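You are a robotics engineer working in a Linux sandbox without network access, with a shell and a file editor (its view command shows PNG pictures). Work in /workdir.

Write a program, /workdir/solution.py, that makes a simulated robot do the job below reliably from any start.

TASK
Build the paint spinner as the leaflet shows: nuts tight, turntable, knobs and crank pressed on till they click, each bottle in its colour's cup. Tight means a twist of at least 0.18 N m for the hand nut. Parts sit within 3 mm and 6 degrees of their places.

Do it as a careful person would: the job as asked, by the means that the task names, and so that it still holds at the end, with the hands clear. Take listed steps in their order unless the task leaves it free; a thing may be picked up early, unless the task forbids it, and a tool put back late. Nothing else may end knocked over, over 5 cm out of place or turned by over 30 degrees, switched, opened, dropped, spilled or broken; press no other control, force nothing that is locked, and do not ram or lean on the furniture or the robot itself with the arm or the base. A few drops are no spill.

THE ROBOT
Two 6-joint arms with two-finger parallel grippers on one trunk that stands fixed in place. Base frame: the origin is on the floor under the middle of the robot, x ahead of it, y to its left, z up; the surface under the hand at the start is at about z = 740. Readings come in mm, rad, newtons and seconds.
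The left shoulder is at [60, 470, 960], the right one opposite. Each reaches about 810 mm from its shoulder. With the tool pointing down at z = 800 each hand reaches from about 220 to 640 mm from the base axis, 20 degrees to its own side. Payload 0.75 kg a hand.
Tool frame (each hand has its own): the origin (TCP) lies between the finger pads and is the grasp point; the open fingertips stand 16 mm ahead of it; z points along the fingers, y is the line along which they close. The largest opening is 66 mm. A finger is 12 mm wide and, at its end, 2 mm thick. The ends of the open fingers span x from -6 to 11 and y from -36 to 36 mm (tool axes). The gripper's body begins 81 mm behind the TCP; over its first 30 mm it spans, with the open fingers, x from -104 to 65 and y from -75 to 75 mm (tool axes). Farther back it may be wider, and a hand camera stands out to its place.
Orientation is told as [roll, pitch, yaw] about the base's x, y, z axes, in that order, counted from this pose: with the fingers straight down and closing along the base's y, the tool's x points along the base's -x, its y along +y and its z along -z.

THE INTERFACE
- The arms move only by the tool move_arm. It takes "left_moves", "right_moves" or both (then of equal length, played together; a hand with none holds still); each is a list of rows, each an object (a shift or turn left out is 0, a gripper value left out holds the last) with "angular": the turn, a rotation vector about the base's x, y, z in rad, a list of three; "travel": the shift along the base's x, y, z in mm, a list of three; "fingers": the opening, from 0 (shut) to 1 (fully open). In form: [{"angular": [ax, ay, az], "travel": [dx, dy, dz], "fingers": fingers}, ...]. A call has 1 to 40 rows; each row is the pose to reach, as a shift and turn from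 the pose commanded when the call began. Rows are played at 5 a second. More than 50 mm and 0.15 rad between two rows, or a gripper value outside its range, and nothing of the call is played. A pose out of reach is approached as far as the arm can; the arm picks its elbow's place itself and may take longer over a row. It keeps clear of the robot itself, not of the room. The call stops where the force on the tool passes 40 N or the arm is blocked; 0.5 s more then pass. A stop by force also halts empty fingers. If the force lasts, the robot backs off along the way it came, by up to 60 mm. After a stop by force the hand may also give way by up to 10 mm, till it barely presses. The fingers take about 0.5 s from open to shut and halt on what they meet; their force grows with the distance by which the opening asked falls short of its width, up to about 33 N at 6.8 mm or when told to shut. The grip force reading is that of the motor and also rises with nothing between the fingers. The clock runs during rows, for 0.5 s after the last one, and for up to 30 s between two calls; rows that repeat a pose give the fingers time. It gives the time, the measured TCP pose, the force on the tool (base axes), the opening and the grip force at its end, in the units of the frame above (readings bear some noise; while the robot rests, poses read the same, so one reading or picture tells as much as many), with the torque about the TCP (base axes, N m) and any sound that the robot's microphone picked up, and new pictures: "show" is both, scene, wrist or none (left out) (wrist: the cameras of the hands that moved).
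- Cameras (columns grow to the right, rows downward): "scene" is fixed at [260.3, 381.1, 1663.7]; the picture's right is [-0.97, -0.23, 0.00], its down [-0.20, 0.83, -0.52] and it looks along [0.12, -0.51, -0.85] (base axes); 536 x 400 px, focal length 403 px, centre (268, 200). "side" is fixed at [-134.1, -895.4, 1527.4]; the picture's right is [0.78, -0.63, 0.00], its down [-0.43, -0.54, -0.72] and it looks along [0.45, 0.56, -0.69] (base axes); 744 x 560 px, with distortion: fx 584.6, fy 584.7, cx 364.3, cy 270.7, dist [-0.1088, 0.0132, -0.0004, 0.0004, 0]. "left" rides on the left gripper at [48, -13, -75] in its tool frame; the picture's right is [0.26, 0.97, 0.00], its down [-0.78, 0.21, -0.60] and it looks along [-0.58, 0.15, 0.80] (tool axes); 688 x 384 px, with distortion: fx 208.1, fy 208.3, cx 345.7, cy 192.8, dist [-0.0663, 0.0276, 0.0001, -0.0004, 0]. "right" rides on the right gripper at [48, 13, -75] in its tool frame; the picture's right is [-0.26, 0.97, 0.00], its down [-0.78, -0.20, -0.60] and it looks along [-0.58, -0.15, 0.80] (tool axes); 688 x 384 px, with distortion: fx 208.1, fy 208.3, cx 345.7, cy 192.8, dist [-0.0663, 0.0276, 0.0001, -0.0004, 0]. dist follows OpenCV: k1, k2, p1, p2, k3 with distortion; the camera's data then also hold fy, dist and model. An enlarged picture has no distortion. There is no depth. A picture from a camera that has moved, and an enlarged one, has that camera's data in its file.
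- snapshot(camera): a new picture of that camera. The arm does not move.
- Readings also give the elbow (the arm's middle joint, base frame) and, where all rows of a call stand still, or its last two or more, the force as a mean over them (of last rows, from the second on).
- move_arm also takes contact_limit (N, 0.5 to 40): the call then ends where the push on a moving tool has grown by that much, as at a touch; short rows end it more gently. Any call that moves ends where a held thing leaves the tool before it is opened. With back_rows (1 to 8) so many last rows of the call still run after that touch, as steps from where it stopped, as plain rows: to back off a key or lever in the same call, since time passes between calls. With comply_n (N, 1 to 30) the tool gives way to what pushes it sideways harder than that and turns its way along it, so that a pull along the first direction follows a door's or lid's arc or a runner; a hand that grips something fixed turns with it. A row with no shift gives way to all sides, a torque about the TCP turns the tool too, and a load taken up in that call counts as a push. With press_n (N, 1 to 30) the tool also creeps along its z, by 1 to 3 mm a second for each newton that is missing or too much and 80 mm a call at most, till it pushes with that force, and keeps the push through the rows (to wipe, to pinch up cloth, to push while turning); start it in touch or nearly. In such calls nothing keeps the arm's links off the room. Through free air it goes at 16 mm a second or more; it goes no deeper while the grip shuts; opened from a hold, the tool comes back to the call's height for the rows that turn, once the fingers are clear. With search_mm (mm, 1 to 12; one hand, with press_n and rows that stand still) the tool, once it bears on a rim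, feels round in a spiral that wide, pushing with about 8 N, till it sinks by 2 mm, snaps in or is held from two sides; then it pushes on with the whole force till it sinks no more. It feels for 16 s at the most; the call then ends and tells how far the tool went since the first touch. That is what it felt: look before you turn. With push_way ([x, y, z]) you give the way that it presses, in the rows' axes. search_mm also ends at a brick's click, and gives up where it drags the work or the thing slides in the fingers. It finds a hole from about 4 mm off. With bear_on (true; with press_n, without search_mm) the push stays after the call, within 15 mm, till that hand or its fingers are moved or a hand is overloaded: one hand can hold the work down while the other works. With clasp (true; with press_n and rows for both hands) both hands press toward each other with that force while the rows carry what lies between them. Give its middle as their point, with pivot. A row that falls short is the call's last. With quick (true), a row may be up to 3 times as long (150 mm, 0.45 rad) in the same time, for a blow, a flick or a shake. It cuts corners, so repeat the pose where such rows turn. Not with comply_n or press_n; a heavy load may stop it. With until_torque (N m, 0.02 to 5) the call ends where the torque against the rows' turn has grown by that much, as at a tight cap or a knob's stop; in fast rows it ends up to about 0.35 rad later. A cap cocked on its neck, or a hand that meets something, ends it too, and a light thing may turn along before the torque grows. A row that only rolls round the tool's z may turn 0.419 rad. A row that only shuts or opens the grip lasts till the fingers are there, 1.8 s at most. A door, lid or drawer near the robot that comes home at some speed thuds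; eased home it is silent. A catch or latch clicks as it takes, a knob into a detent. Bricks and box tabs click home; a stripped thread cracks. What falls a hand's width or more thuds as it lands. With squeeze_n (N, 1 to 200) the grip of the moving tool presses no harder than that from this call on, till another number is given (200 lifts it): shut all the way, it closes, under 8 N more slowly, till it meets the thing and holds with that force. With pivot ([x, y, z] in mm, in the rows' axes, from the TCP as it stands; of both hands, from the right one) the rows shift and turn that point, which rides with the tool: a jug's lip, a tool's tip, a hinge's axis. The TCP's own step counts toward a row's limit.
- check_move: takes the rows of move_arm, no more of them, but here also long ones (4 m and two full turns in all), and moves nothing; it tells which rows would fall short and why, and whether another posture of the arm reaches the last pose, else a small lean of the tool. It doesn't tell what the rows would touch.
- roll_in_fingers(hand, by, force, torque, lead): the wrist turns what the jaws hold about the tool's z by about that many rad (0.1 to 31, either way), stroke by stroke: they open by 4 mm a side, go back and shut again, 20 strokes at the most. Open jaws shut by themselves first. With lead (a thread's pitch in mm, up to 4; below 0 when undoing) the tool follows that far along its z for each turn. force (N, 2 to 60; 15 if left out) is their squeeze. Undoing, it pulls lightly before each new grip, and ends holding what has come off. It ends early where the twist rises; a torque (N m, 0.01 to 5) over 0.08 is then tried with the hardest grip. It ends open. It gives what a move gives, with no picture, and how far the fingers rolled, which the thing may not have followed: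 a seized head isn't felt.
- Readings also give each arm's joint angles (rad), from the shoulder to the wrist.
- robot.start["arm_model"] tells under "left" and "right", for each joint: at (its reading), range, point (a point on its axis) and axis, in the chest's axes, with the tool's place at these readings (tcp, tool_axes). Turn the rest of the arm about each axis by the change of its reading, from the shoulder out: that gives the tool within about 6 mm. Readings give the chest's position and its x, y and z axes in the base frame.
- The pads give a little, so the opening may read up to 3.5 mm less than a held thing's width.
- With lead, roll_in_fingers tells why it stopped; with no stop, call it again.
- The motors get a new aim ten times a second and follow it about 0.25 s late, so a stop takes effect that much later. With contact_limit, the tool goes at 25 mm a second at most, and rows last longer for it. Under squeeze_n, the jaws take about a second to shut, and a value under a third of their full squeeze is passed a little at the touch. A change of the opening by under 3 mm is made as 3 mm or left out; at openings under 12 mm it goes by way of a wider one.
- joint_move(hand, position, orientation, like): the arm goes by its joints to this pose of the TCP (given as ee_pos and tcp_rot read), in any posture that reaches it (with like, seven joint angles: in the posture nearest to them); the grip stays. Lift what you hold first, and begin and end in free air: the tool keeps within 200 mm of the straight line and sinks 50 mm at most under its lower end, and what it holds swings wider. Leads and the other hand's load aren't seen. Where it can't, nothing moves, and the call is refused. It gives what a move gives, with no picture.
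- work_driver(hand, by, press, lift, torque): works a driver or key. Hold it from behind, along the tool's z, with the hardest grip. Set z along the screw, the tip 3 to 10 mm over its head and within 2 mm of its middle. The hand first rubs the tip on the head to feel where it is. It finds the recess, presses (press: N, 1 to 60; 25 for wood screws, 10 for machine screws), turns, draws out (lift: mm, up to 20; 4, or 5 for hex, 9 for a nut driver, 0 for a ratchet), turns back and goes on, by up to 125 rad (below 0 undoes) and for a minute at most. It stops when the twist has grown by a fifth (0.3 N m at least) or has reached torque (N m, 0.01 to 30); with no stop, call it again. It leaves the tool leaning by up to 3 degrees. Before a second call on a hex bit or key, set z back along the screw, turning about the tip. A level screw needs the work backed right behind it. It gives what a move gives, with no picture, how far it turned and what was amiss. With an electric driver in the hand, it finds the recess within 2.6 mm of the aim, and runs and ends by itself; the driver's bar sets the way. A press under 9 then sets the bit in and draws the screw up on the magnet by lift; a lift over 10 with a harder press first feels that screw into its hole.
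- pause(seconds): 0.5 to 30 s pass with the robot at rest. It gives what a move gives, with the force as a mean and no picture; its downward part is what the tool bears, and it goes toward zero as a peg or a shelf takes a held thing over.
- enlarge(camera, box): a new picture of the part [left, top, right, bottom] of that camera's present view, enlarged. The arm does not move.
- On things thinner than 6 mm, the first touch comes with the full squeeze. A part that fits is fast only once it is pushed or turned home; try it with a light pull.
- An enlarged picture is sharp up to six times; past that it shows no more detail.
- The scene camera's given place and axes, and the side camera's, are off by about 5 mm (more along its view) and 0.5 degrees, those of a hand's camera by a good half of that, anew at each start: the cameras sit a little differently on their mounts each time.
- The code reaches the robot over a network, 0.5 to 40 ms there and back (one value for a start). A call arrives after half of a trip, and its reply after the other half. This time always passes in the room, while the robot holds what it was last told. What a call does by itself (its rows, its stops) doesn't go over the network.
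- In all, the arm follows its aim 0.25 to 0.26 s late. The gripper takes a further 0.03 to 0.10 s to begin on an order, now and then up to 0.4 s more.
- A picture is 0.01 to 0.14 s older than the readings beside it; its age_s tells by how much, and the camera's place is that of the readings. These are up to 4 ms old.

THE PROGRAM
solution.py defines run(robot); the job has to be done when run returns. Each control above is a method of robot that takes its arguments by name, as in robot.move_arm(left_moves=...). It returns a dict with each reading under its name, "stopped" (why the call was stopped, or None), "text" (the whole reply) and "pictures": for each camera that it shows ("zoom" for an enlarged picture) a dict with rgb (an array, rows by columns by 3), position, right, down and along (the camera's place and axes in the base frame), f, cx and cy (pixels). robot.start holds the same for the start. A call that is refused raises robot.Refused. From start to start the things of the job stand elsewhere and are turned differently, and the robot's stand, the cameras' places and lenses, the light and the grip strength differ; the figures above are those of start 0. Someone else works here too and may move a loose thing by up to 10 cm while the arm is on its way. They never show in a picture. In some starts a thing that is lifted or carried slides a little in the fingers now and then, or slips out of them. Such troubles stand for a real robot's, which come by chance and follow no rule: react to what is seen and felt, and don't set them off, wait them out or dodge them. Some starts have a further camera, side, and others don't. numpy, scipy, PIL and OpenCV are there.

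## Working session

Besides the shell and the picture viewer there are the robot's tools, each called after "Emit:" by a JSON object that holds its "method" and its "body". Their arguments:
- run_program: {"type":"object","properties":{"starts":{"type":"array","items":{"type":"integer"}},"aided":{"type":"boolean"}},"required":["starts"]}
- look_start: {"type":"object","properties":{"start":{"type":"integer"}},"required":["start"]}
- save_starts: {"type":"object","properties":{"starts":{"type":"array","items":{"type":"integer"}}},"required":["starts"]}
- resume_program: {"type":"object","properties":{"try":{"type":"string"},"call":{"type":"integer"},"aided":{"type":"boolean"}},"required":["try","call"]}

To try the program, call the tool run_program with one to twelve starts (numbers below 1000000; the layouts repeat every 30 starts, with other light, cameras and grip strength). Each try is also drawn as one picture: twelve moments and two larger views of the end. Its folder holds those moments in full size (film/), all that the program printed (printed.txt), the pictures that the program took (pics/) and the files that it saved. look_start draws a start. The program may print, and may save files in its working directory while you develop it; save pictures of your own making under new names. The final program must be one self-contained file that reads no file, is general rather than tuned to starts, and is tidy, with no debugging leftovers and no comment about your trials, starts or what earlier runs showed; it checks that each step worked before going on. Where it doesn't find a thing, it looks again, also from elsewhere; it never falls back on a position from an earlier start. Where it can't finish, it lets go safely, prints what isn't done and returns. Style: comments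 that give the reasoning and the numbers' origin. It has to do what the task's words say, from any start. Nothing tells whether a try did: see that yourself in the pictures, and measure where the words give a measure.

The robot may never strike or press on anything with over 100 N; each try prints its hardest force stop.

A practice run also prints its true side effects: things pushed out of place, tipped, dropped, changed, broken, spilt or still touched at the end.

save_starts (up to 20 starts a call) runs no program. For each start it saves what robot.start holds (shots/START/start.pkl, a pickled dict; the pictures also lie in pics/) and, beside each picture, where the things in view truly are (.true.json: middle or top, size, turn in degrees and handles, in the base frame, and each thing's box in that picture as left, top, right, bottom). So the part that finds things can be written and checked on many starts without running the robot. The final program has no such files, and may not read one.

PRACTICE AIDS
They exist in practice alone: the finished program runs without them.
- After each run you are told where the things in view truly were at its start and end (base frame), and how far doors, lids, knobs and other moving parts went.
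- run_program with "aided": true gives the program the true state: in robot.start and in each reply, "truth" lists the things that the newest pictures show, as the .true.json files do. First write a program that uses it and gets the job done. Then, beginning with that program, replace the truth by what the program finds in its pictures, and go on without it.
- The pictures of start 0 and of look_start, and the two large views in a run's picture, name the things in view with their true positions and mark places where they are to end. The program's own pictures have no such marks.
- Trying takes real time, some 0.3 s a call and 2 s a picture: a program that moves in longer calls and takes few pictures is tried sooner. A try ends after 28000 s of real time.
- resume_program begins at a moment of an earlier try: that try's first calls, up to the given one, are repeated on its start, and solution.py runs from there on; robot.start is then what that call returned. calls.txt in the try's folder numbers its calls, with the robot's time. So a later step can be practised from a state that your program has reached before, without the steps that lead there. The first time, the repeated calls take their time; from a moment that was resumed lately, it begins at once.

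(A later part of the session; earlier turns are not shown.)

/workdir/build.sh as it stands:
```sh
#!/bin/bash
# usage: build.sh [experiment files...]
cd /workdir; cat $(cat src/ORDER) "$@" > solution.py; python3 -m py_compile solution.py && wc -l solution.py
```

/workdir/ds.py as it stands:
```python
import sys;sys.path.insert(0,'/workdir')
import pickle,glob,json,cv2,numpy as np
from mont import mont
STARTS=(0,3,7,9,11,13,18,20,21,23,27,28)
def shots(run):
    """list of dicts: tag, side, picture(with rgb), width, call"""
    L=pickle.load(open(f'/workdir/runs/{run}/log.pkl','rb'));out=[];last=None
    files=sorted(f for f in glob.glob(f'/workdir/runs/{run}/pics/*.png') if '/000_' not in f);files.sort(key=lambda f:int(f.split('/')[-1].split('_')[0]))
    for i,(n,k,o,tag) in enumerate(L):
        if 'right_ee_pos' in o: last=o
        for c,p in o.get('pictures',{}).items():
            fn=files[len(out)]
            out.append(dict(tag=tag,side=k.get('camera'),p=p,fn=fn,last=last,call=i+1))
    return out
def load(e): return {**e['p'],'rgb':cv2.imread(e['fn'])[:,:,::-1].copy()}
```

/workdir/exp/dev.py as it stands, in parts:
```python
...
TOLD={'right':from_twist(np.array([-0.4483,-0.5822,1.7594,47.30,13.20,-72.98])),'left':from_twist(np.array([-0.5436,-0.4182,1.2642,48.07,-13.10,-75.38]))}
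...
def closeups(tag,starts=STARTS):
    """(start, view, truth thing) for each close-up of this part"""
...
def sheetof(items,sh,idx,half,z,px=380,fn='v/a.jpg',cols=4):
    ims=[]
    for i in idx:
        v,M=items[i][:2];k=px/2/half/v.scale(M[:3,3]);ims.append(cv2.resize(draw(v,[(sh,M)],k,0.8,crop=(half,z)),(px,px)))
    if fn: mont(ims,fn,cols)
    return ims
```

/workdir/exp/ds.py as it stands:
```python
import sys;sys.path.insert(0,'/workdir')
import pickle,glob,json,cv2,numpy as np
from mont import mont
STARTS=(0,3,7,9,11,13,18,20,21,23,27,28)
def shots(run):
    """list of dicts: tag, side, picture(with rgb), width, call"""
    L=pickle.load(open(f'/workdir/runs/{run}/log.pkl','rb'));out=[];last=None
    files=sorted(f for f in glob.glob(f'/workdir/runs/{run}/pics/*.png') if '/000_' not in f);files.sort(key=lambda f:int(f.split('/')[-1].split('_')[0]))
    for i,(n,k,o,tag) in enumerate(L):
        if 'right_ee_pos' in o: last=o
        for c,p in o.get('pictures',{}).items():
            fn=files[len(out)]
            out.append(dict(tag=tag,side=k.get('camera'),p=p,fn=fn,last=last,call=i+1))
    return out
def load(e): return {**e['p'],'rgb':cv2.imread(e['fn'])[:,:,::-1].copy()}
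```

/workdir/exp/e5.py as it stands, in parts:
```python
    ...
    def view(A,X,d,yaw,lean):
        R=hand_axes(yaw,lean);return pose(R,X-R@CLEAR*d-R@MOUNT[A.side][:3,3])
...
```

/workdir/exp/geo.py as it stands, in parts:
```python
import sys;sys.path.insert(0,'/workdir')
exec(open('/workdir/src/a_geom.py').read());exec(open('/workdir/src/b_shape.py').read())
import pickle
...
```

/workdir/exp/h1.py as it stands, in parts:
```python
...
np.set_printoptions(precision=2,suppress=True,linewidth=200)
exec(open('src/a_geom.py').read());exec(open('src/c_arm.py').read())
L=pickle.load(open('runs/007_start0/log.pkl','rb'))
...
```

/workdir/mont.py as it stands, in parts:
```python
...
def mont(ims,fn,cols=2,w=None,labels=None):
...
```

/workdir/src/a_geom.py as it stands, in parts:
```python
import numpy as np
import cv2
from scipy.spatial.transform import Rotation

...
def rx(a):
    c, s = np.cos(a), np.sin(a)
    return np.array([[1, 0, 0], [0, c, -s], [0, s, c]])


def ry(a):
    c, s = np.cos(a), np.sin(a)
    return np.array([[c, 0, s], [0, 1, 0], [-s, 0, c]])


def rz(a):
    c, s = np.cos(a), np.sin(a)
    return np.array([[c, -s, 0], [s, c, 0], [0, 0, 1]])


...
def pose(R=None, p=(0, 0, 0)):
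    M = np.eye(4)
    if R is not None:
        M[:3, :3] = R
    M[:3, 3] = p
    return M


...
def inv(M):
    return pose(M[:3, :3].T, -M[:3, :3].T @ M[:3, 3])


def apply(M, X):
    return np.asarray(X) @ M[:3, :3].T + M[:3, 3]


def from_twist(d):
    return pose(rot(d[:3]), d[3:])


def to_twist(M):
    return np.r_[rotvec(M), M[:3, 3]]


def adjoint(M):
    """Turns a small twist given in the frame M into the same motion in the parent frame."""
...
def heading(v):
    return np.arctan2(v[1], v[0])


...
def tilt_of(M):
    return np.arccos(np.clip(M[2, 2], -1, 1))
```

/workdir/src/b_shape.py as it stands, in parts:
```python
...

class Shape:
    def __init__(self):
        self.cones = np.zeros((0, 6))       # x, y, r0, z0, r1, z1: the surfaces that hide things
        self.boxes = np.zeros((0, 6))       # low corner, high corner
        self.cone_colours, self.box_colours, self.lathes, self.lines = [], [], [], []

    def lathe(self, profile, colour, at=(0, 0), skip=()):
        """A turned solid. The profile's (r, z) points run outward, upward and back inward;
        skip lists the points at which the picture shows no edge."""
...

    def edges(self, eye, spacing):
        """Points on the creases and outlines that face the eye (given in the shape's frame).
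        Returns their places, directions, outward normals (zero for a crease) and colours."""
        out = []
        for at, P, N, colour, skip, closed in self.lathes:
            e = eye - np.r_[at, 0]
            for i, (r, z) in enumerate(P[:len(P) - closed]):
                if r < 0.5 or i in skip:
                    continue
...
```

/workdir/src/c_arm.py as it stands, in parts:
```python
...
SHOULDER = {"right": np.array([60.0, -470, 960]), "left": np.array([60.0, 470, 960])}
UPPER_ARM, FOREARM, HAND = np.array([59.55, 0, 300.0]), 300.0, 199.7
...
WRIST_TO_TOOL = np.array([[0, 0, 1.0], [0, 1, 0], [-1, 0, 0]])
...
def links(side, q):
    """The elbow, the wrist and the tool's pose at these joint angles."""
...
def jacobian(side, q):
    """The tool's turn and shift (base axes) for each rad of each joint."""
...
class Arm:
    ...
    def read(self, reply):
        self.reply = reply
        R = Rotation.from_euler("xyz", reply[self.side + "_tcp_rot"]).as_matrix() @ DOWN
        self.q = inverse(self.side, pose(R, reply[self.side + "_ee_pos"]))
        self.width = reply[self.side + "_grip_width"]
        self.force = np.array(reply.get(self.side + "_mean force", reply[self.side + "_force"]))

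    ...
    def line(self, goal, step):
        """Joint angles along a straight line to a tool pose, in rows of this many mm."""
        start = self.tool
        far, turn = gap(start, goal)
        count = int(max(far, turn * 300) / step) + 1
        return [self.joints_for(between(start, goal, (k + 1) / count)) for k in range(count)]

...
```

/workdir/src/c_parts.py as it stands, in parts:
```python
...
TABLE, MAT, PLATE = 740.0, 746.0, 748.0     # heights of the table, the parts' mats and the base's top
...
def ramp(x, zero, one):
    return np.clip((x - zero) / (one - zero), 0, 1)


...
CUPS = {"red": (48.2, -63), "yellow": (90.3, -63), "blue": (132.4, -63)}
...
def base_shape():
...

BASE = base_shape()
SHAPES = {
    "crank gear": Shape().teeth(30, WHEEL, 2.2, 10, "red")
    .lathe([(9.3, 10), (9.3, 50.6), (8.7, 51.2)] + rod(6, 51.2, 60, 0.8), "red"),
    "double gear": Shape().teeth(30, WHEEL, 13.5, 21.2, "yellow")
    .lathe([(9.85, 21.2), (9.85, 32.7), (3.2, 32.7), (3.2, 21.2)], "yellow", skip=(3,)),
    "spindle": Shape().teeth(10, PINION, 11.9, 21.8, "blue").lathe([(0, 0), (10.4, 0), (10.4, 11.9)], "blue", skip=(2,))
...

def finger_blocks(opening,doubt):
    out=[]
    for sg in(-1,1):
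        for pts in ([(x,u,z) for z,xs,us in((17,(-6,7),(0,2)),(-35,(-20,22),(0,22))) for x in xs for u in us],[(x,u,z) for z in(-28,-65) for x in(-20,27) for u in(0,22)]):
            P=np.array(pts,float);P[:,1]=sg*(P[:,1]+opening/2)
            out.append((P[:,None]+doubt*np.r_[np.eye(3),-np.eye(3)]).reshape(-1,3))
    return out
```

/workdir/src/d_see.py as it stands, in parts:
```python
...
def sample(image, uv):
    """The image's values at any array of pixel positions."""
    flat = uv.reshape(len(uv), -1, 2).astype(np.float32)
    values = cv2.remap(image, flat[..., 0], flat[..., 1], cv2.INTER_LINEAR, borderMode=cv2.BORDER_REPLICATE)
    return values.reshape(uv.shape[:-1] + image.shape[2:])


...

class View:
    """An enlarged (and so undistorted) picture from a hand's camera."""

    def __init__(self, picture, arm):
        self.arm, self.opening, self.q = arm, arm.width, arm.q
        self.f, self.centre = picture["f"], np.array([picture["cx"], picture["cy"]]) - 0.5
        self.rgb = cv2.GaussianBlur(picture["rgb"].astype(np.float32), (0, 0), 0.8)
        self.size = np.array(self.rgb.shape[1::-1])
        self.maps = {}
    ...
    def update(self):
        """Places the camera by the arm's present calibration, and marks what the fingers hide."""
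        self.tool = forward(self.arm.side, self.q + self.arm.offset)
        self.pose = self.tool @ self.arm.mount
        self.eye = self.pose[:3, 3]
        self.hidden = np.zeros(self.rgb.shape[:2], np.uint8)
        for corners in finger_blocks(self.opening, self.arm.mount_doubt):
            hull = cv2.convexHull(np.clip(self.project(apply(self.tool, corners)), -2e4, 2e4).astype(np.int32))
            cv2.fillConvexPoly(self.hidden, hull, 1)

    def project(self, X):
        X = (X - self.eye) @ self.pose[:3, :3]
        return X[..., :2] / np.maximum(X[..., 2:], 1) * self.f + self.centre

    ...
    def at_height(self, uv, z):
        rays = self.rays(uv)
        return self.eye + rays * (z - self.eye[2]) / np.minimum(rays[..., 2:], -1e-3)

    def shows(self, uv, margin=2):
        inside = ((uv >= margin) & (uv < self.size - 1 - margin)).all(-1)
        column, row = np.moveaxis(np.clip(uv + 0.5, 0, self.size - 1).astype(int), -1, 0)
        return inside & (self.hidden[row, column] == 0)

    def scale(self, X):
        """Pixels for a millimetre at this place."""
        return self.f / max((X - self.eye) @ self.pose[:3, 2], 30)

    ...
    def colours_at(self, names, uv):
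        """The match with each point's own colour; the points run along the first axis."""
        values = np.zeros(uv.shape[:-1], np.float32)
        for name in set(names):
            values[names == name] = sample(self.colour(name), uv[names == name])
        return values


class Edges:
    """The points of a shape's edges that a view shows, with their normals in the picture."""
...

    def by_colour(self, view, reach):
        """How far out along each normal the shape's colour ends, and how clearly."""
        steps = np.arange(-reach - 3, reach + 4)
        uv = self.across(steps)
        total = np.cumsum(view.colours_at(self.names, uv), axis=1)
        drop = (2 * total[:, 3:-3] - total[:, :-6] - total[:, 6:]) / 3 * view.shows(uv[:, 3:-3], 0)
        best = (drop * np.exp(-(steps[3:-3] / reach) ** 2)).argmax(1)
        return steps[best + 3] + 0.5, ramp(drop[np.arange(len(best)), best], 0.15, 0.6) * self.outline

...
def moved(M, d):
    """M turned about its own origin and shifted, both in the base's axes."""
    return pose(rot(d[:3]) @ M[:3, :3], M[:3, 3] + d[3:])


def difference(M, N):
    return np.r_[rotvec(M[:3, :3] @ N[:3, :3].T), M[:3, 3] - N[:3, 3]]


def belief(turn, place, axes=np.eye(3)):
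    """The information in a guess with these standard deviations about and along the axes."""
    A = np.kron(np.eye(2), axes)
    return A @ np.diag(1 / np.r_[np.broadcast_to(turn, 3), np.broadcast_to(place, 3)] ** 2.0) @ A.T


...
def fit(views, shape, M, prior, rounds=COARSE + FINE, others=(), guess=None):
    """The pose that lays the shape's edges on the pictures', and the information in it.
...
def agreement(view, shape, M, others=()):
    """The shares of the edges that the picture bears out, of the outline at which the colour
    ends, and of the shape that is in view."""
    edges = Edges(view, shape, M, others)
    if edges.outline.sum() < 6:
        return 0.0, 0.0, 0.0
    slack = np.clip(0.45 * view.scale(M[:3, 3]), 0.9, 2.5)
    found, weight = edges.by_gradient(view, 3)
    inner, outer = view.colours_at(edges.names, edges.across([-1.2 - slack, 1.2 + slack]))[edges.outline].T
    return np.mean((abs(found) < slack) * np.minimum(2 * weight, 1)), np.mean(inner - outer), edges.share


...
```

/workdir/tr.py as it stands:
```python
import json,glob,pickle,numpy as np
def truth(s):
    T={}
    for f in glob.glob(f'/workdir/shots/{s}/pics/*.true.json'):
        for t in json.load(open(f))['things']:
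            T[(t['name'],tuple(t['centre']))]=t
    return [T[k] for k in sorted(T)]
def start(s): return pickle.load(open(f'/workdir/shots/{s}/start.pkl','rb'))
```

```bash
cd /workdir && rm -f v/a.jpg && cat > exp/q1.py <<'EOF'
from dev import *
D=pickle.load(open('runs/010_start1/hand.pkl','rb'));ims=[]
for i in (0,2,4,5,6,8,17,19,21):
    T,w,C,f,c,rgb=D[i];im=((rgb/255.)**0.55*255).astype(np.uint8).copy()
    pr=lambda X:(lambda Y:Y[...,:2]/Y[...,2:]*f+c)(apply(inv(C)@T,X))
    for ax,col in((0,(255,0,0)),(1,(0,255,0))):
        for z in (0,-80,-120):
            a=np.zeros((2,3));a[1,ax]=50;a[:,2]=z;u=pr(a).astype(int);cv2.line(im,tuple(u[0]),tuple(u[1]),col,1)
    ims.append(cv2.rotate(im,cv2.ROTATE_90_COUNTERCLOCKWISE) if 0 else im)
mont(ims,'v/a.jpg',3,500)
EOF
python3 exp/q1.py
```

```text
(no output)
```

View /workdir/v/a.jpg

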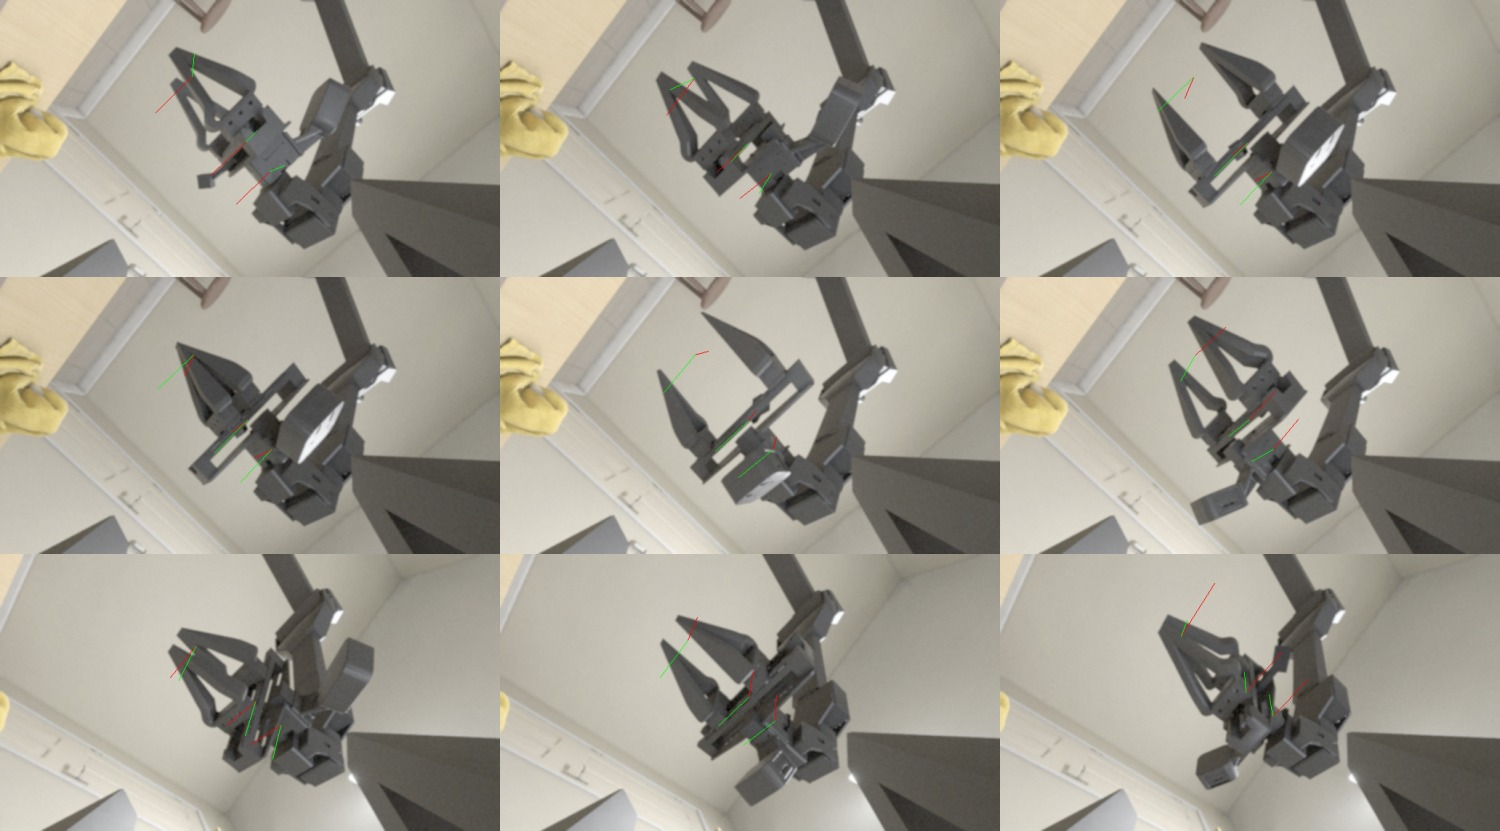

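```bash
cd /workdir && rm -f v/a.jpg && cat > exp/q2.py <<'EOF'
from dev import *
D=pickle.load(open('runs/010_start1/hand.pkl','rb'))
xs=np.arange(-120,81,1.);ys=np.arange(-90,91,1.);zs=np.arange(-180,25,1.)
def carve(idx,fingers=False):
    G=np.stack(np.meshgrid(xs,ys,zs,indexing='ij'),-1).reshape(-1,3).astype(np.float32);k=np.arange(len(G))
    for i in idx:
        T,w,C,f,c,rgb=D[i];m=(rgb.max(2)<75)|(rgb.min(2)>200)
        X=G[k].copy()
        if fingers: X[:,1]+=np.sign(X[:,1]+.1)*w/2
        Y=apply(inv(C)@T,X);u=np.round(Y[:,:2]/Y[:,2:]*f+c).astype(int);ins=(u>=0).all(1)&(u[:,0]<688)&(u[:,1]<382)
        keep=~ins;keep[ins]=m[u[ins,1],u[ins,0]];k=k[keep]
    V=np.zeros(len(G),bool);V[k]=1;return V.reshape(len(xs),len(ys),len(zs))
def show(P,a,b):
    k=3;im=np.dstack([255-cv2.resize(P.T.astype(np.uint8)*170,None,fx=k,fy=k,interpolation=0)]*3).copy()
    for i,x in enumerate(a):
        if x%20==0: cv2.line(im,(i*k+1,0),(i*k+1,999),(255,0,0) if x==0 else (150,200,255),1);cv2.putText(im,'%d'%x,(i*k-8,10),0,.35,(0,0,200))
    for i,x in enumerate(b):
        if x%20==0: cv2.line(im,(0,i*k+1),(999,i*k+1),(255,0,0) if x==0 else (150,200,255),1);cv2.putText(im,'%d'%x,(0,i*k),0,.35,(0,0,200))
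    return im
V=carve(range(0,16,2));B=carve(range(24));F=carve(range(24),True);F[:,:,zs<-85]=0
mont([show(V.any(1),xs,zs),show(V.any(0),ys,zs),show(B[:,:,(zs>-125)&(zs<-70)].any(2),xs,ys),show(F.any(0),ys,zs)],'v/a.jpg',2)
for z in range(20,-86,-5):
    S=F[:,:,zs==z][...,0]
    if S.any(): print(z,'x',xs[S.any(1)][[0,-1]],'y',ys[S.any(0)][[0,-1]],end=' | ')
EOF
python3 exp/q2.py
```

```text
-5 x [-1.  4.] y [6. 7.] | -10 x [-7.  2.] y [-9.  9.] | -15 x [-9. -8.] y [-12. -10.] | -20 x [-11. -10.] y [-14. -10.] | -25 x [-13. -11.] y [-16. -11.] | -30 x [-15.  13.] y [-18.  12.] | -35 x [-17.  16.] y [-20.  19.] | -40 x [-19.  20.] y [-21.  20.] | -45 x [-22.  22.] y [-21.  20.] | -50 x [-23. -20.] y [-20.  19.] | -55 x [-17.  16.] y [-24.  21.] | -60 x [-17.  15.] y [-24.  22.] | -65 x [-15.  15.] y [-24.  22.] | -70 x [-17.  15.] y [-27.  24.] | -75 x [-24.  15.] y [-38.  43.] | -80 x [-11.   5.] y [-27. -20.] | 
```

View /workdir/v/a.jpg

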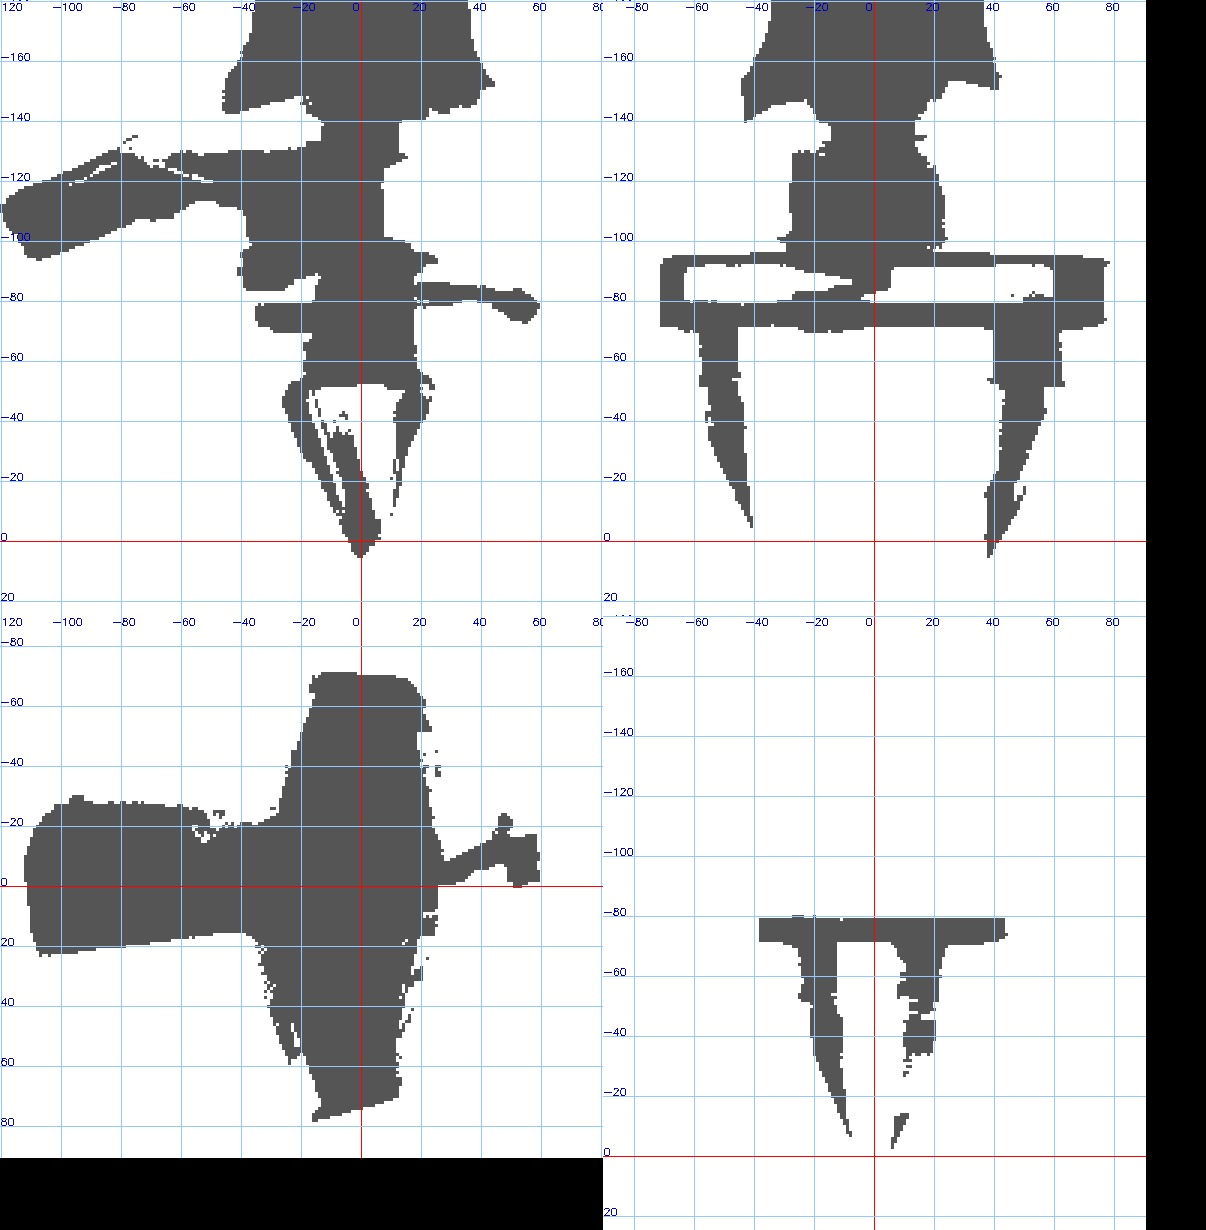

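```bash
cd /workdir && rm -f v/a.jpg && python3 - <<'EOF'
s=open('exp/q2.py').read()
s=s.replace("m=(rgb.max(2)<75)|(rgb.min(2)>200)","m=(rgb.max(2)<100)|(rgb.min(2)>200);C=moved(C,np.r_[0,0,0,DL[i//16]])")
s=s.replace("V=carve(range(0,16,2));","""from scipy.optimize import minimize
DL=np.zeros((2,3));full=xs,ys,zs
xs=np.arange(-30,31,2.);ys=np.arange(-40,41,2.);zs=np.arange(-70,25,2.)
def cost(d,g):
    DL[g]=d;return -carve(range(16) if g==0 else range(24),True).sum()
for g in (0,1):
    r=minimize(cost,np.zeros(3),(g,),method='Nelder-Mead',options=dict(initial_simplex=np.r_[[[0,0,0]],np.eye(3)*3],xatol=.3,fatol=5,maxfev=70));DL[g]=r.x;print(r.x,r.fun)
xs,ys,zs=full
V=carve(range(0,16,2));""")
open('exp/q2.py','w').write(s)
EOF
python3 exp/q2.py
```

```text
[ -5.13  -2.19 -13.77] -11795.0
[ -4.72  -0.12 -14.47] -10858.0
20 x [-6. 11.] y [-6.  7.] | 15 x [-8. 12.] y [-8.  9.] | 10 x [-10.  13.] y [-10.  12.] | 5 x [-12.  14.] y [-13.  14.] | 0 x [-14.  15.] y [-15.  16.] | -5 x [-16.  16.] y [-17.  18.] | -10 x [-18.  17.] y [-19.  21.] | -15 x [-20.  18.] y [-21.  23.] | -20 x [-22.  20.] y [-22.  25.] | -25 x [-24.  24.] y [-23.  26.] | -30 x [-26.  26.] y [-24.  26.] | -35 x [-27.  27.] y [-24.  26.] | -40 x [-23.  26.] y [-25.  27.] | -45 x [-21.  20.] y [-25.  27.] | -50 x [-20.  20.] y [-25.  27.] | -55 x [-21.  20.] y [-25.  30.] | -60 x [-28.  55.] y [-43.  47.] | -65 x [-30.  56.] y [-44.  46.] | -80 x [-36.  27.] y [-43.  46.] | 
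```

View /workdir/v/a.jpg

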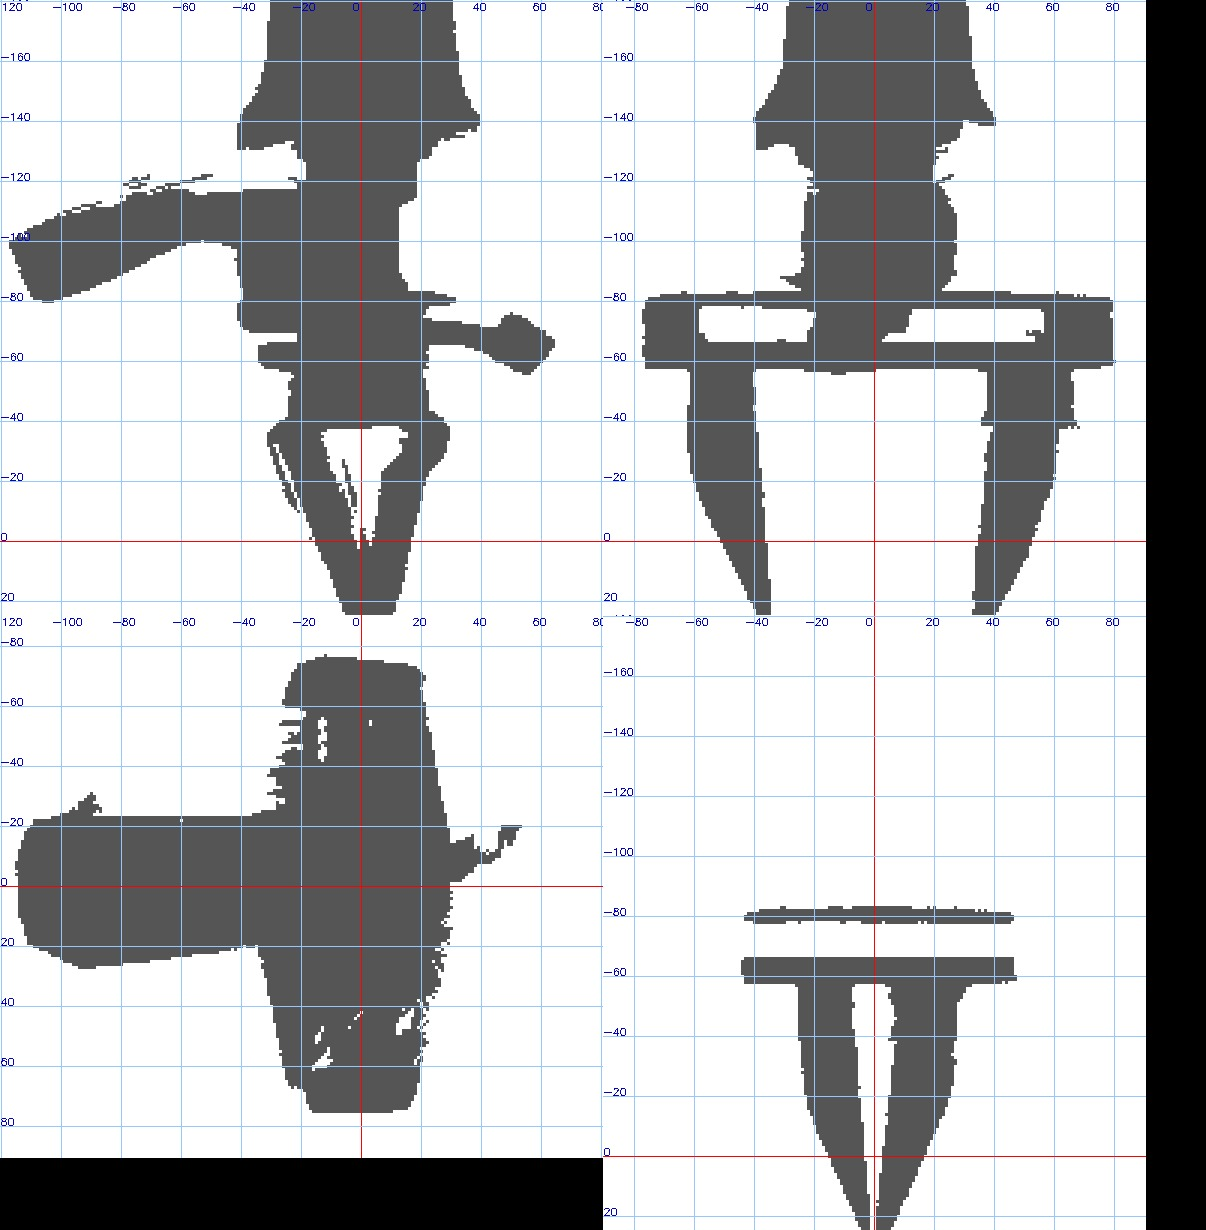

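```bash
cd /workdir && cat > exp/q3.py <<'EOF'
from dev import *
from scipy.optimize import least_squares
C=pickle.load(open('exp/cal9.pkl','rb'))
def fk(side,q,g):
    e,w,M=links(side,q);o=rz(q[0])[:,0];hc=w+100*M[:3,2]
    q=q+np.array([0,g[0]*((hc-SHOULDER[side])@o-400)/400,g[1]*((hc-e)@o-250)/300,0,g[2]*(M[:3,2]@o),0])
    A=rz(q[0])@ry(q[1]);B=A@ry(q[2]-np.pi/2);W=B@rx(q[3])@ry(q[4])@rx(q[5])
    return pose(W@WRIST_TO_TOOL,SHOULDER[side]+A@UPPER_ARM+B[:,0]*FOREARM+W[:,0]*HAND)
def solve(s,use,fix):
    b=[t for t in truth(s) if t['name']=='spinner base'][0];B0=pose(rz(np.radians(b['yaw'])),b['centre'][:2]+[748]);S=C[s]['sights']
    def res(x):
        base=moved(B0,np.r_[0,0,x[24:27],0]);r=[];g=x[27:30]*use[:3];sc=1+x[30]*use[3]
        for h,q,seen,cov in S:
            k=12*(h=='left');T=fk(h,q+x[k:k+6],g);cam=T@TOLD[h]@from_twist(x[k+6:k+12]);sn=seen.copy();sn[:3,3]*=sc;M=cam@sn
            ax=np.kron(np.eye(2),cam[:3,:3]);J=adjoint(pose(None,T[:3,3]-M[:3,3]))@jacobian(h,q)
            e=np.linalg.solve(np.linalg.cholesky(ax@cov@ax.T+J@J.T*0.0006**2),difference(M,base));r.append(e/np.sqrt(1+e@e/30))
        sg=np.r_[np.tile([.05]*6+[.006]*3+[3]*3,2),.006 if fix else 1,*([.4 if fix else 99]*2),.02,.02,.02,.01]
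        return np.r_[np.concatenate(r),x/sg]
    x0=np.r_[np.concatenate([np.r_[C[s][h][0],to_twist(inv(TOLD[h])@C[s][h][1])] for h in('right','left')]),np.zeros(7)]
    r=least_squares(res,x0,max_nfev=6,x_scale='jac');return 2*r.cost,r.x
for s in (0,11,13,18,23,28):
    c0,x0=solve(s,np.zeros(4),0);c1,x1=solve(s,np.ones(4),0);c2,x2=solve(s,np.ones(4),1)
    print(s,'%.0f'%c0,x0[25:27],'| %.0f'%c1,x1[25:27],x1[27:]*1e3,'| %.0f'%c2,x2[27:]*1e3)
EOF
time python3 exp/q3.py
```

```text
0 102 [-1.58  2.01] | 99 [-2.12  2.4 ] [ 2.94  4.25  0.48 -1.12] | 143 [ 0.37  1.91 -0.03  0.33]
11 321 [ 0.48 -6.06] | 308 [ 0.46 -6.06] [ 2.05 -0.01  0.41  0.24] | 211 [ 4.55  4.71  3.27 -1.44]
13 361 [-3.38 -4.63] | 183 [-1.77 -4.06] [-6.39  3.74  5.19 -1.34] | 152 [-5.88  6.2   6.04  0.11]
18 365 [-5.68 -3.06] | 360 [-5.2  -2.93] [-2.39  1.38  5.8   0.66] | 192 [-10.99  16.18   1.29  -1.06]
23 122 [ 2.22 -2.95] | 109 [ 3.64 -3.01] [-3.94  1.03  4.74  3.85] | 128 [0.12 7.44 4.15 2.71]
28 74 [ 1.05 -0.18] | 72 [ 0.99 -0.24] [-1.    0.84 -0.4  -2.33] | 74 [-0.06  1.56 -0.7  -2.94]
real	0m16.575s
user	0m16.602s
sys	0m0.063s
```

```bash
cd /workdir
python3 - <<'EOF'
s=open('src/c_parts.py').read()
s=s[:s.index('def finger_blocks')]
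s=s.replace('''BASE = base_shape()
''','''BASE = base_shape()
''')
s+='''# The ways in which each part can rest, as turns from upright about its y (or x) in degrees: the
# faces of its convex hull that have its centre of mass above them.
RESTS = {
    "crank gear": [0, 130], "double gear": [0, 180], "spindle": [0, 105], "spacer": [0, 90], "bridge": [0],
    "nut": [0, 90], "guard": [0], "turntable": [0, 149], "dish": [0], "knob": [0, 104, 180],
    "crank": [0, (90, 0), (-90, 0), 190], "grip": [0, 90, 180], **{colour + " bottle": [0, 90] for colour in CUPS},
}
TEETH = {"crank gear": 30, "double gear": 30, "spindle": 10}
NOT_ROUND = ("bridge", "crank")


def colour_of(kind):
    return SHAPES[kind].cone_colours[0]


def resting(kind, rest, yaw, place):
    """The pose of a part that rests so, with its middle over the place."""
    shape = SHAPES[kind]
    about_x, about_y = np.radians(rest if isinstance(rest, tuple) else (0, rest))
    R = rz(yaw) @ ry(about_y) @ rx(about_x)
    return pose(R, place - np.r_[(R @ shape.middle)[:2], (shape.points @ R[2]).min()])


# A finger's sections, from its silhouettes in the other hand's camera: z, least and greatest x,
# and how far it reaches outward from its pad. Then the rest of the hand, as boxes.
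FINGER = np.array([(16, -6, 8, 2.5), (6, -7, 11, 6.5), (-14, -14, 15, 15.5), (-34, -22, 20, 23.5),
                   (-49, -28, 28, 26), (-70, -21, 21, 27)])
HAND_BOXES = [((-35, -78, -97), (25, 78, -71)), ((40, -24, -90), (65, 24, -69)), ((-42, -28, -132), (20, 28, -71)),
              ((-118, -28, -125), (-85, 28, -93)), ((-85, -28, -130), (-42, 28, -103)), ((-42, -42, -230), (42, 42, -143))]


def finger_points(opening, heights):
    """Points round both fingers at these values of the tool's z."""
    low, high, thick = (np.interp(-np.asarray(heights), -FINGER[:, 0], FINGER[:, k]) for k in (1, 2, 3))
    ring = [np.c_[low + (high - low) * along, opening / 2 + thick * out, heights]
            for along in (0, 0.33, 0.67, 1) for out in (0, 0.5, 1) if along in (0, 1) or out != 0.5]
    return np.concatenate(ring), np.concatenate(ring) * (1, -1, 1)
'''
open('src/c_parts.py','w').write(s)

s=open('src/b_shape.py').read()
s=s.replace('''    def edges(self, eye''','''    @cached_property
    def points(self):
        """Points all over the surface, about 2 mm apart."""
        out = []
        for x, y, r0, z0, r1, z1 in self.cones:
            for share in np.linspace(0, 1, int(np.hypot(r1 - r0, z1 - z0) / 2) + 2):
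                r, z = r0 + (r1 - r0) * share, z0 + (z1 - z0) * share
                a = np.linspace(0, 2 * np.pi, int(np.pi * r) + 4)
                out.append(np.c_[x + r * np.cos(a), y + r * np.sin(a), z + 0 * a])
        out += [box_points(box[:3], box[3:], 2) for box in self.boxes]
        return np.concatenate(out + [line[0] for line in self.lines])

    @cached_property
    def middle(self):
        return (self.points.min(0) + self.points.max(0)) / 2

    @cached_property
    def size(self):
        return np.ptp(self.points, axis=0).max()

    def edges(self, eye''')
s=s.replace('''class Shape:''','''def box_points(low, high, spacing):
    axes = [np.linspace(a, b, int((b - a) / spacing) + 2) for a, b in zip(low, high)]
    X = np.stack(np.meshgrid(*axes), -1).reshape(-1, 3)
    return X[((X == low) | (X == high)).any(1)]


class Shape:''')
open('src/b_shape.py','w').write(s)
s=open('src/a_geom.py').read()
s=s.replace("import numpy as np\nimport cv2\n","import copy\nfrom functools import cached_property\n\nimport cv2\nimport numpy as np\n")
open('src/a_geom.py','w').write(s)

s=open('src/d_see.py').read()
s=s.replace('''        for corners in finger_blocks(self.opening, self.arm.mount_doubt):
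            hull = cv2.convexHull(np.clip(self.project(apply(self.tool, corners)), -2e4, 2e4).astype(np.int32))
            cv2.fillConvexPoly(self.hidden, hull, 1)
''','''        doubt = np.r_[np.eye(3), -np.eye(3)] * self.arm.mount_doubt
        for heights in zip(FINGER[:-1, 0], FINGER[1:, 0]):
            for X in finger_points(self.opening, heights):
                uv = self.project(apply(self.tool, (X[:, None] + doubt).reshape(-1, 3)))
                cv2.fillConvexPoly(self.hidden, cv2.convexHull(np.clip(uv, -2e4, 2e4).astype(np.int32)), 1)

    def shrunk(self, factor):
        """The same view with so many times fewer pixels each way."""
        if factor <= 1:
            return self
        if factor not in self.maps:
            small = self.maps[factor] = copy.copy(self)
            small.size, small.maps = self.size // factor, {}
            small.rgb, small.hidden = (cv2.resize(image[:small.size[1] * factor, :small.size[0] * factor],
                                                  tuple(small.size), interpolation=cv2.INTER_AREA)
                                       for image in (self.rgb, self.hidden))
            small.f, small.centre = self.f / factor, (self.centre + 0.5) / factor - 0.5
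        self.maps[factor].pose, self.maps[factor].eye = self.pose, self.eye
        return self.maps[factor]

    def grain(self):
        """The direction of the edges at each pixel, as cosine and sine of twice their normal's
        angle; near zero where there is no edge."""
        if "grain" not in self.maps:
            level = np.sqrt(self.rgb + 10)              # makes edges in the dark count alike
            dx, dy = (cv2.Sobel(level, cv2.CV_32F, *order) / 8 for order in ((1, 0), (0, 1)))
            xx, yy, xy = (dx * dx).sum(2), (dy * dy).sum(2), (dx * dy).sum(2)
            self.maps["grain"] = np.dstack([xx - yy, 2 * xy]) / (xx + yy + GRAIN_FLOOR ** 2)[..., None]
        return self.maps["grain"]
''')
s=s.replace('''class View:''','''GRAIN_FLOOR = 0.12      # of the slope of the root of the pixel values: well above the cameras' noise


class View:''')
s=s.replace('''    def by_colour(self''','''    def along_grain(self, view, uv):
        """From 1 where the picture has an edge of each point's direction to -1 across it."""
        x, y = self.normal.T
        return np.einsum("n...k,nk->n...", sample(view.grain(), uv), np.c_[x * x - y * y, 2 * x * y])

    def by_colour(self''')
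s=s.replace('''    return np.mean((abs(found) < slack) * np.minimum(2 * weight, 1)), np.mean(inner - outer), edges.share''','''    borne_out = (abs(found) < slack) * (weight > 0) * ramp(edges.along_grain(view, edges.uv), 0, 0.5)
    return np.mean(borne_out), np.mean(inner - outer), edges.share''')
s+='''

def slide_into_place(view, shape, M, reach):
    """Slides the shape across the picture by up to reach mm, at its own height, to where its
    edges and colours fit best. Returns how well they do, and the pose."""
    middle = apply(M, shape.middle)
    edges = Edges(view, shape, M, spacing=max(3, shape.size * view.scale(middle) / 25))
    if edges.outline.sum() < 8:
        return 0, M
    count = min(int(reach * view.scale(middle) / 1.5) + 1, 20)
    steps = np.stack(np.meshgrid(*[np.arange(-count, count + 1) * 1.5] * 2), -1).reshape(-1, 2)
    uv = edges.uv[:, None] + steps
    shown, outline = view.shows(uv), edges.outline
    inner, outer = (view.colours_at(edges.names[outline], uv[outline] + k * edges.normal[outline, None]) for k in (-2, 2))
    merit = ((edges.along_grain(view, uv) * shown).mean(0) + 0.5 * ((inner - outer) * shown[outline]).mean(0))
    target = view.at_height(view.project(middle) + steps[merit.argmax()], middle[2])
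    return merit.max() * min(edges.share + 0.4, 1), moved(M, np.r_[0, 0, 0, target - middle])
'''
open('src/d_see.py','w').write(s)
EOF
cat > src/g_find.py <<'EOF'


# ---------------------------------------------------------------------------------------------
# Finding the parts.
# ---------------------------------------------------------------------------------------------

def resting_belief(M, tilt, height=3.0):
    """What is known of a part on the table before it is seen: nearly level, and about how high."""
    return belief((tilt, tilt, 0.5), (15, 15, height))


def merit_of(views, kind, M, others=()):
    """How well the views bear a part's pose out: about 0.8 where it is right, under 0.5 elsewhere."""
    edges, colours, shares = np.array([agreement(view, SHAPES[kind], M, others) for view in views]).T
    weight = 0.25 if colour_of(kind) in ("black", "white") else 0.5     # these differ little from the mats
    return ((1 - weight) * edges + weight * np.minimum(1.3 * colours, 1)) @ shares / max(shares.sum(), 0.6)


def best_phase(views, kind, M, others=()):
    """A gear's pose, turned about its axis to where its teeth are."""
    turns = [M @ pose(rz(2 * np.pi * k / 8 / TEETH[kind])) for k in range(-4, 4)]
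    return max(turns, key=lambda N: sum(agreement(view, SHAPES[kind], N, others)[0] for view in views))


def sharpen(views, kind, M, prior, others=(), coarse=True):
    """Fits a part that is within a few mm of its pose, first in pictures in which it is small."""
    shape, guess = SHAPES[kind], M
    for pixels_a_mm in (0.8, 1.6, 3.5, 9)[0 if coarse else 1:]:
        small = [view.shrunk(int(round(view.scale(M[:3, 3]) / pixels_a_mm))) for view in views]
        if kind in TEETH and pixels_a_mm == 1.6:
            M = best_phase(small, kind, M, others)
            guess = guess @ pose(rz(heading((inv(guess) @ M)[:3, 0])))
        M, information = fit(small, shape, M, prior, (3, 3), others, guess)
    return M, information


def recognise(view, kind, place, reach, rests=None):
    """The best pose for this kind of part within reach of a place, and its merit."""
    shape, tried = SHAPES[kind], []
    small = view.shrunk(int(round(view.scale(place) / np.clip(40 / shape.size, 0.6, 1.5))))
    for rest in rests or RESTS[kind]:
        if rest in (0, 180) and kind not in NOT_ROUND:
            yaws = np.arange(4) * np.pi / 2 / TEETH[kind] if kind in TEETH else [0]
        else:
            yaws = np.radians(np.arange(0, 180 if kind in ("spacer", "nut") else 360, 5 if kind == "bridge" else 15))
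        for yaw in yaws:
            M = resting(kind, rest, yaw, np.r_[place[:2], (TABLE + MAT) / 2 + 1])
            middle = apply(M, shape.middle)
            M = moved(M, np.r_[0, 0, 0, view.at_height(view.project(place), middle[2]) - middle])
            tried.append(slide_into_place(small, shape, M, reach))
    best = [sharpen([view], kind, M, resting_belief(M, 0.12))[0] for _, M in sorted(tried, key=lambda t: -t[0])[:3]]
    return max(((merit_of([view], kind, M), M) for M in best), key=lambda t: t[0])
EOF
echo src/a_geom.py src/b_shape.py src/c_parts.py src/c_arm.py src/d_see.py src/e_cal.py src/f_start.py src/g_find.py > src/ORDER
cat >> exp/dev.py <<'EOF'
KIND={'crank gear':'crank gear','double gear':'double gear','spindle gear':'spindle','spacer':'spacer','gear bridge':'bridge','hand nut':'nut','splash guard':'guard','paper dish':'dish','crank':'crank','crank grip':'grip'}
EOF
cat > exp/r1.py <<'EOF'
from dev import *
rng=np.random.default_rng(0);bad=[];R={}
for tag in sys.argv[1:]:
    kind=KIND[tag];t0=time.time();res=[]
    for s,v,t in closeups(tag):
        c=np.array(t['centre'],float);m,M=recognise(v,kind,c+np.r_[rng.normal(0,3,2),0],12)
        mid=apply(M,SHAPES[kind].middle);res.append((m,*agreement(v,SHAPES[kind],M)[:2],np.linalg.norm((mid-c)[:2]),mid[2]-c[2],abs(min(np.degrees(tilt_of(M)),180-np.degrees(tilt_of(M)))-min(t['tilt'],180-t['tilt']))))
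        bad.append((m-0.05*res[-1][-1],s,kind,v,M));R.setdefault(kind,[]).append((s,v.q,M,m))
    res=np.array(res);print(kind,len(res),'%.2fs'%((time.time()-t0)/len(res)),'merit,edge,col,dxy,dz,dtilt');print(np.percentile(res,[0,10,50,90,100],axis=0))
bad.sort(key=lambda b:b[0]);ims=[]
for m,s,kind,v,M in bad[:12]:
    sh=SHAPES[kind];ims+=sheetof([(v,M)],sh,[0],sh.size*.9,sh.middle[2],300,None)
mont(ims,'v/a.jpg',4,labels=['%d %s %.2f'%(b[1],b[2],merit_of([b[3]],b[2],b[4])) for b in bad[:12]])
EOF
rm -f v/a.jpg; python3 exp/r1.py 'hand nut' spacer 'crank grip'
```

```text
nut 68 0.16s merit,edge,col,dxy,dz,dtilt
[[ 0.41  0.39  0.06  0.25 -6.94  0.43]
 [ 0.58  0.63  0.26  1.33 -5.44  0.97]
 [ 0.69  0.73  0.42  3.89 -2.05  4.44]
 [ 0.77  0.82  0.56  8.84  0.56  8.56]
 [ 0.84  0.9   0.78  9.55  2.43 31.56]]
spacer 69 0.14s merit,edge,col,dxy,dz,dtilt
[[ 0.65  0.67  0.02  0.25 -4.61  0.03]
 [ 0.75  0.88  0.13  1.   -0.57  0.12]
 [ 0.84  0.95  0.45  3.07  1.25  3.03]
 [ 0.95  0.98  0.79  9.49  2.47  4.2 ]
 [ 0.98  1.    0.91 10.65  3.25 16.66]]
grip 36 0.22s merit,edge,col,dxy,dz,dtilt
[[ 0.68  0.8  -0.03  0.18 -5.29  0.16]
 [ 0.71  0.86  0.14  1.13 -4.19  0.25]
 [ 0.78  0.92  0.3   2.84 -2.47  0.7 ]
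 [ 0.85  0.97  0.46  9.68 -0.66  1.86]
 [ 0.89  0.99  0.55 11.68  0.7   4.68]]
```

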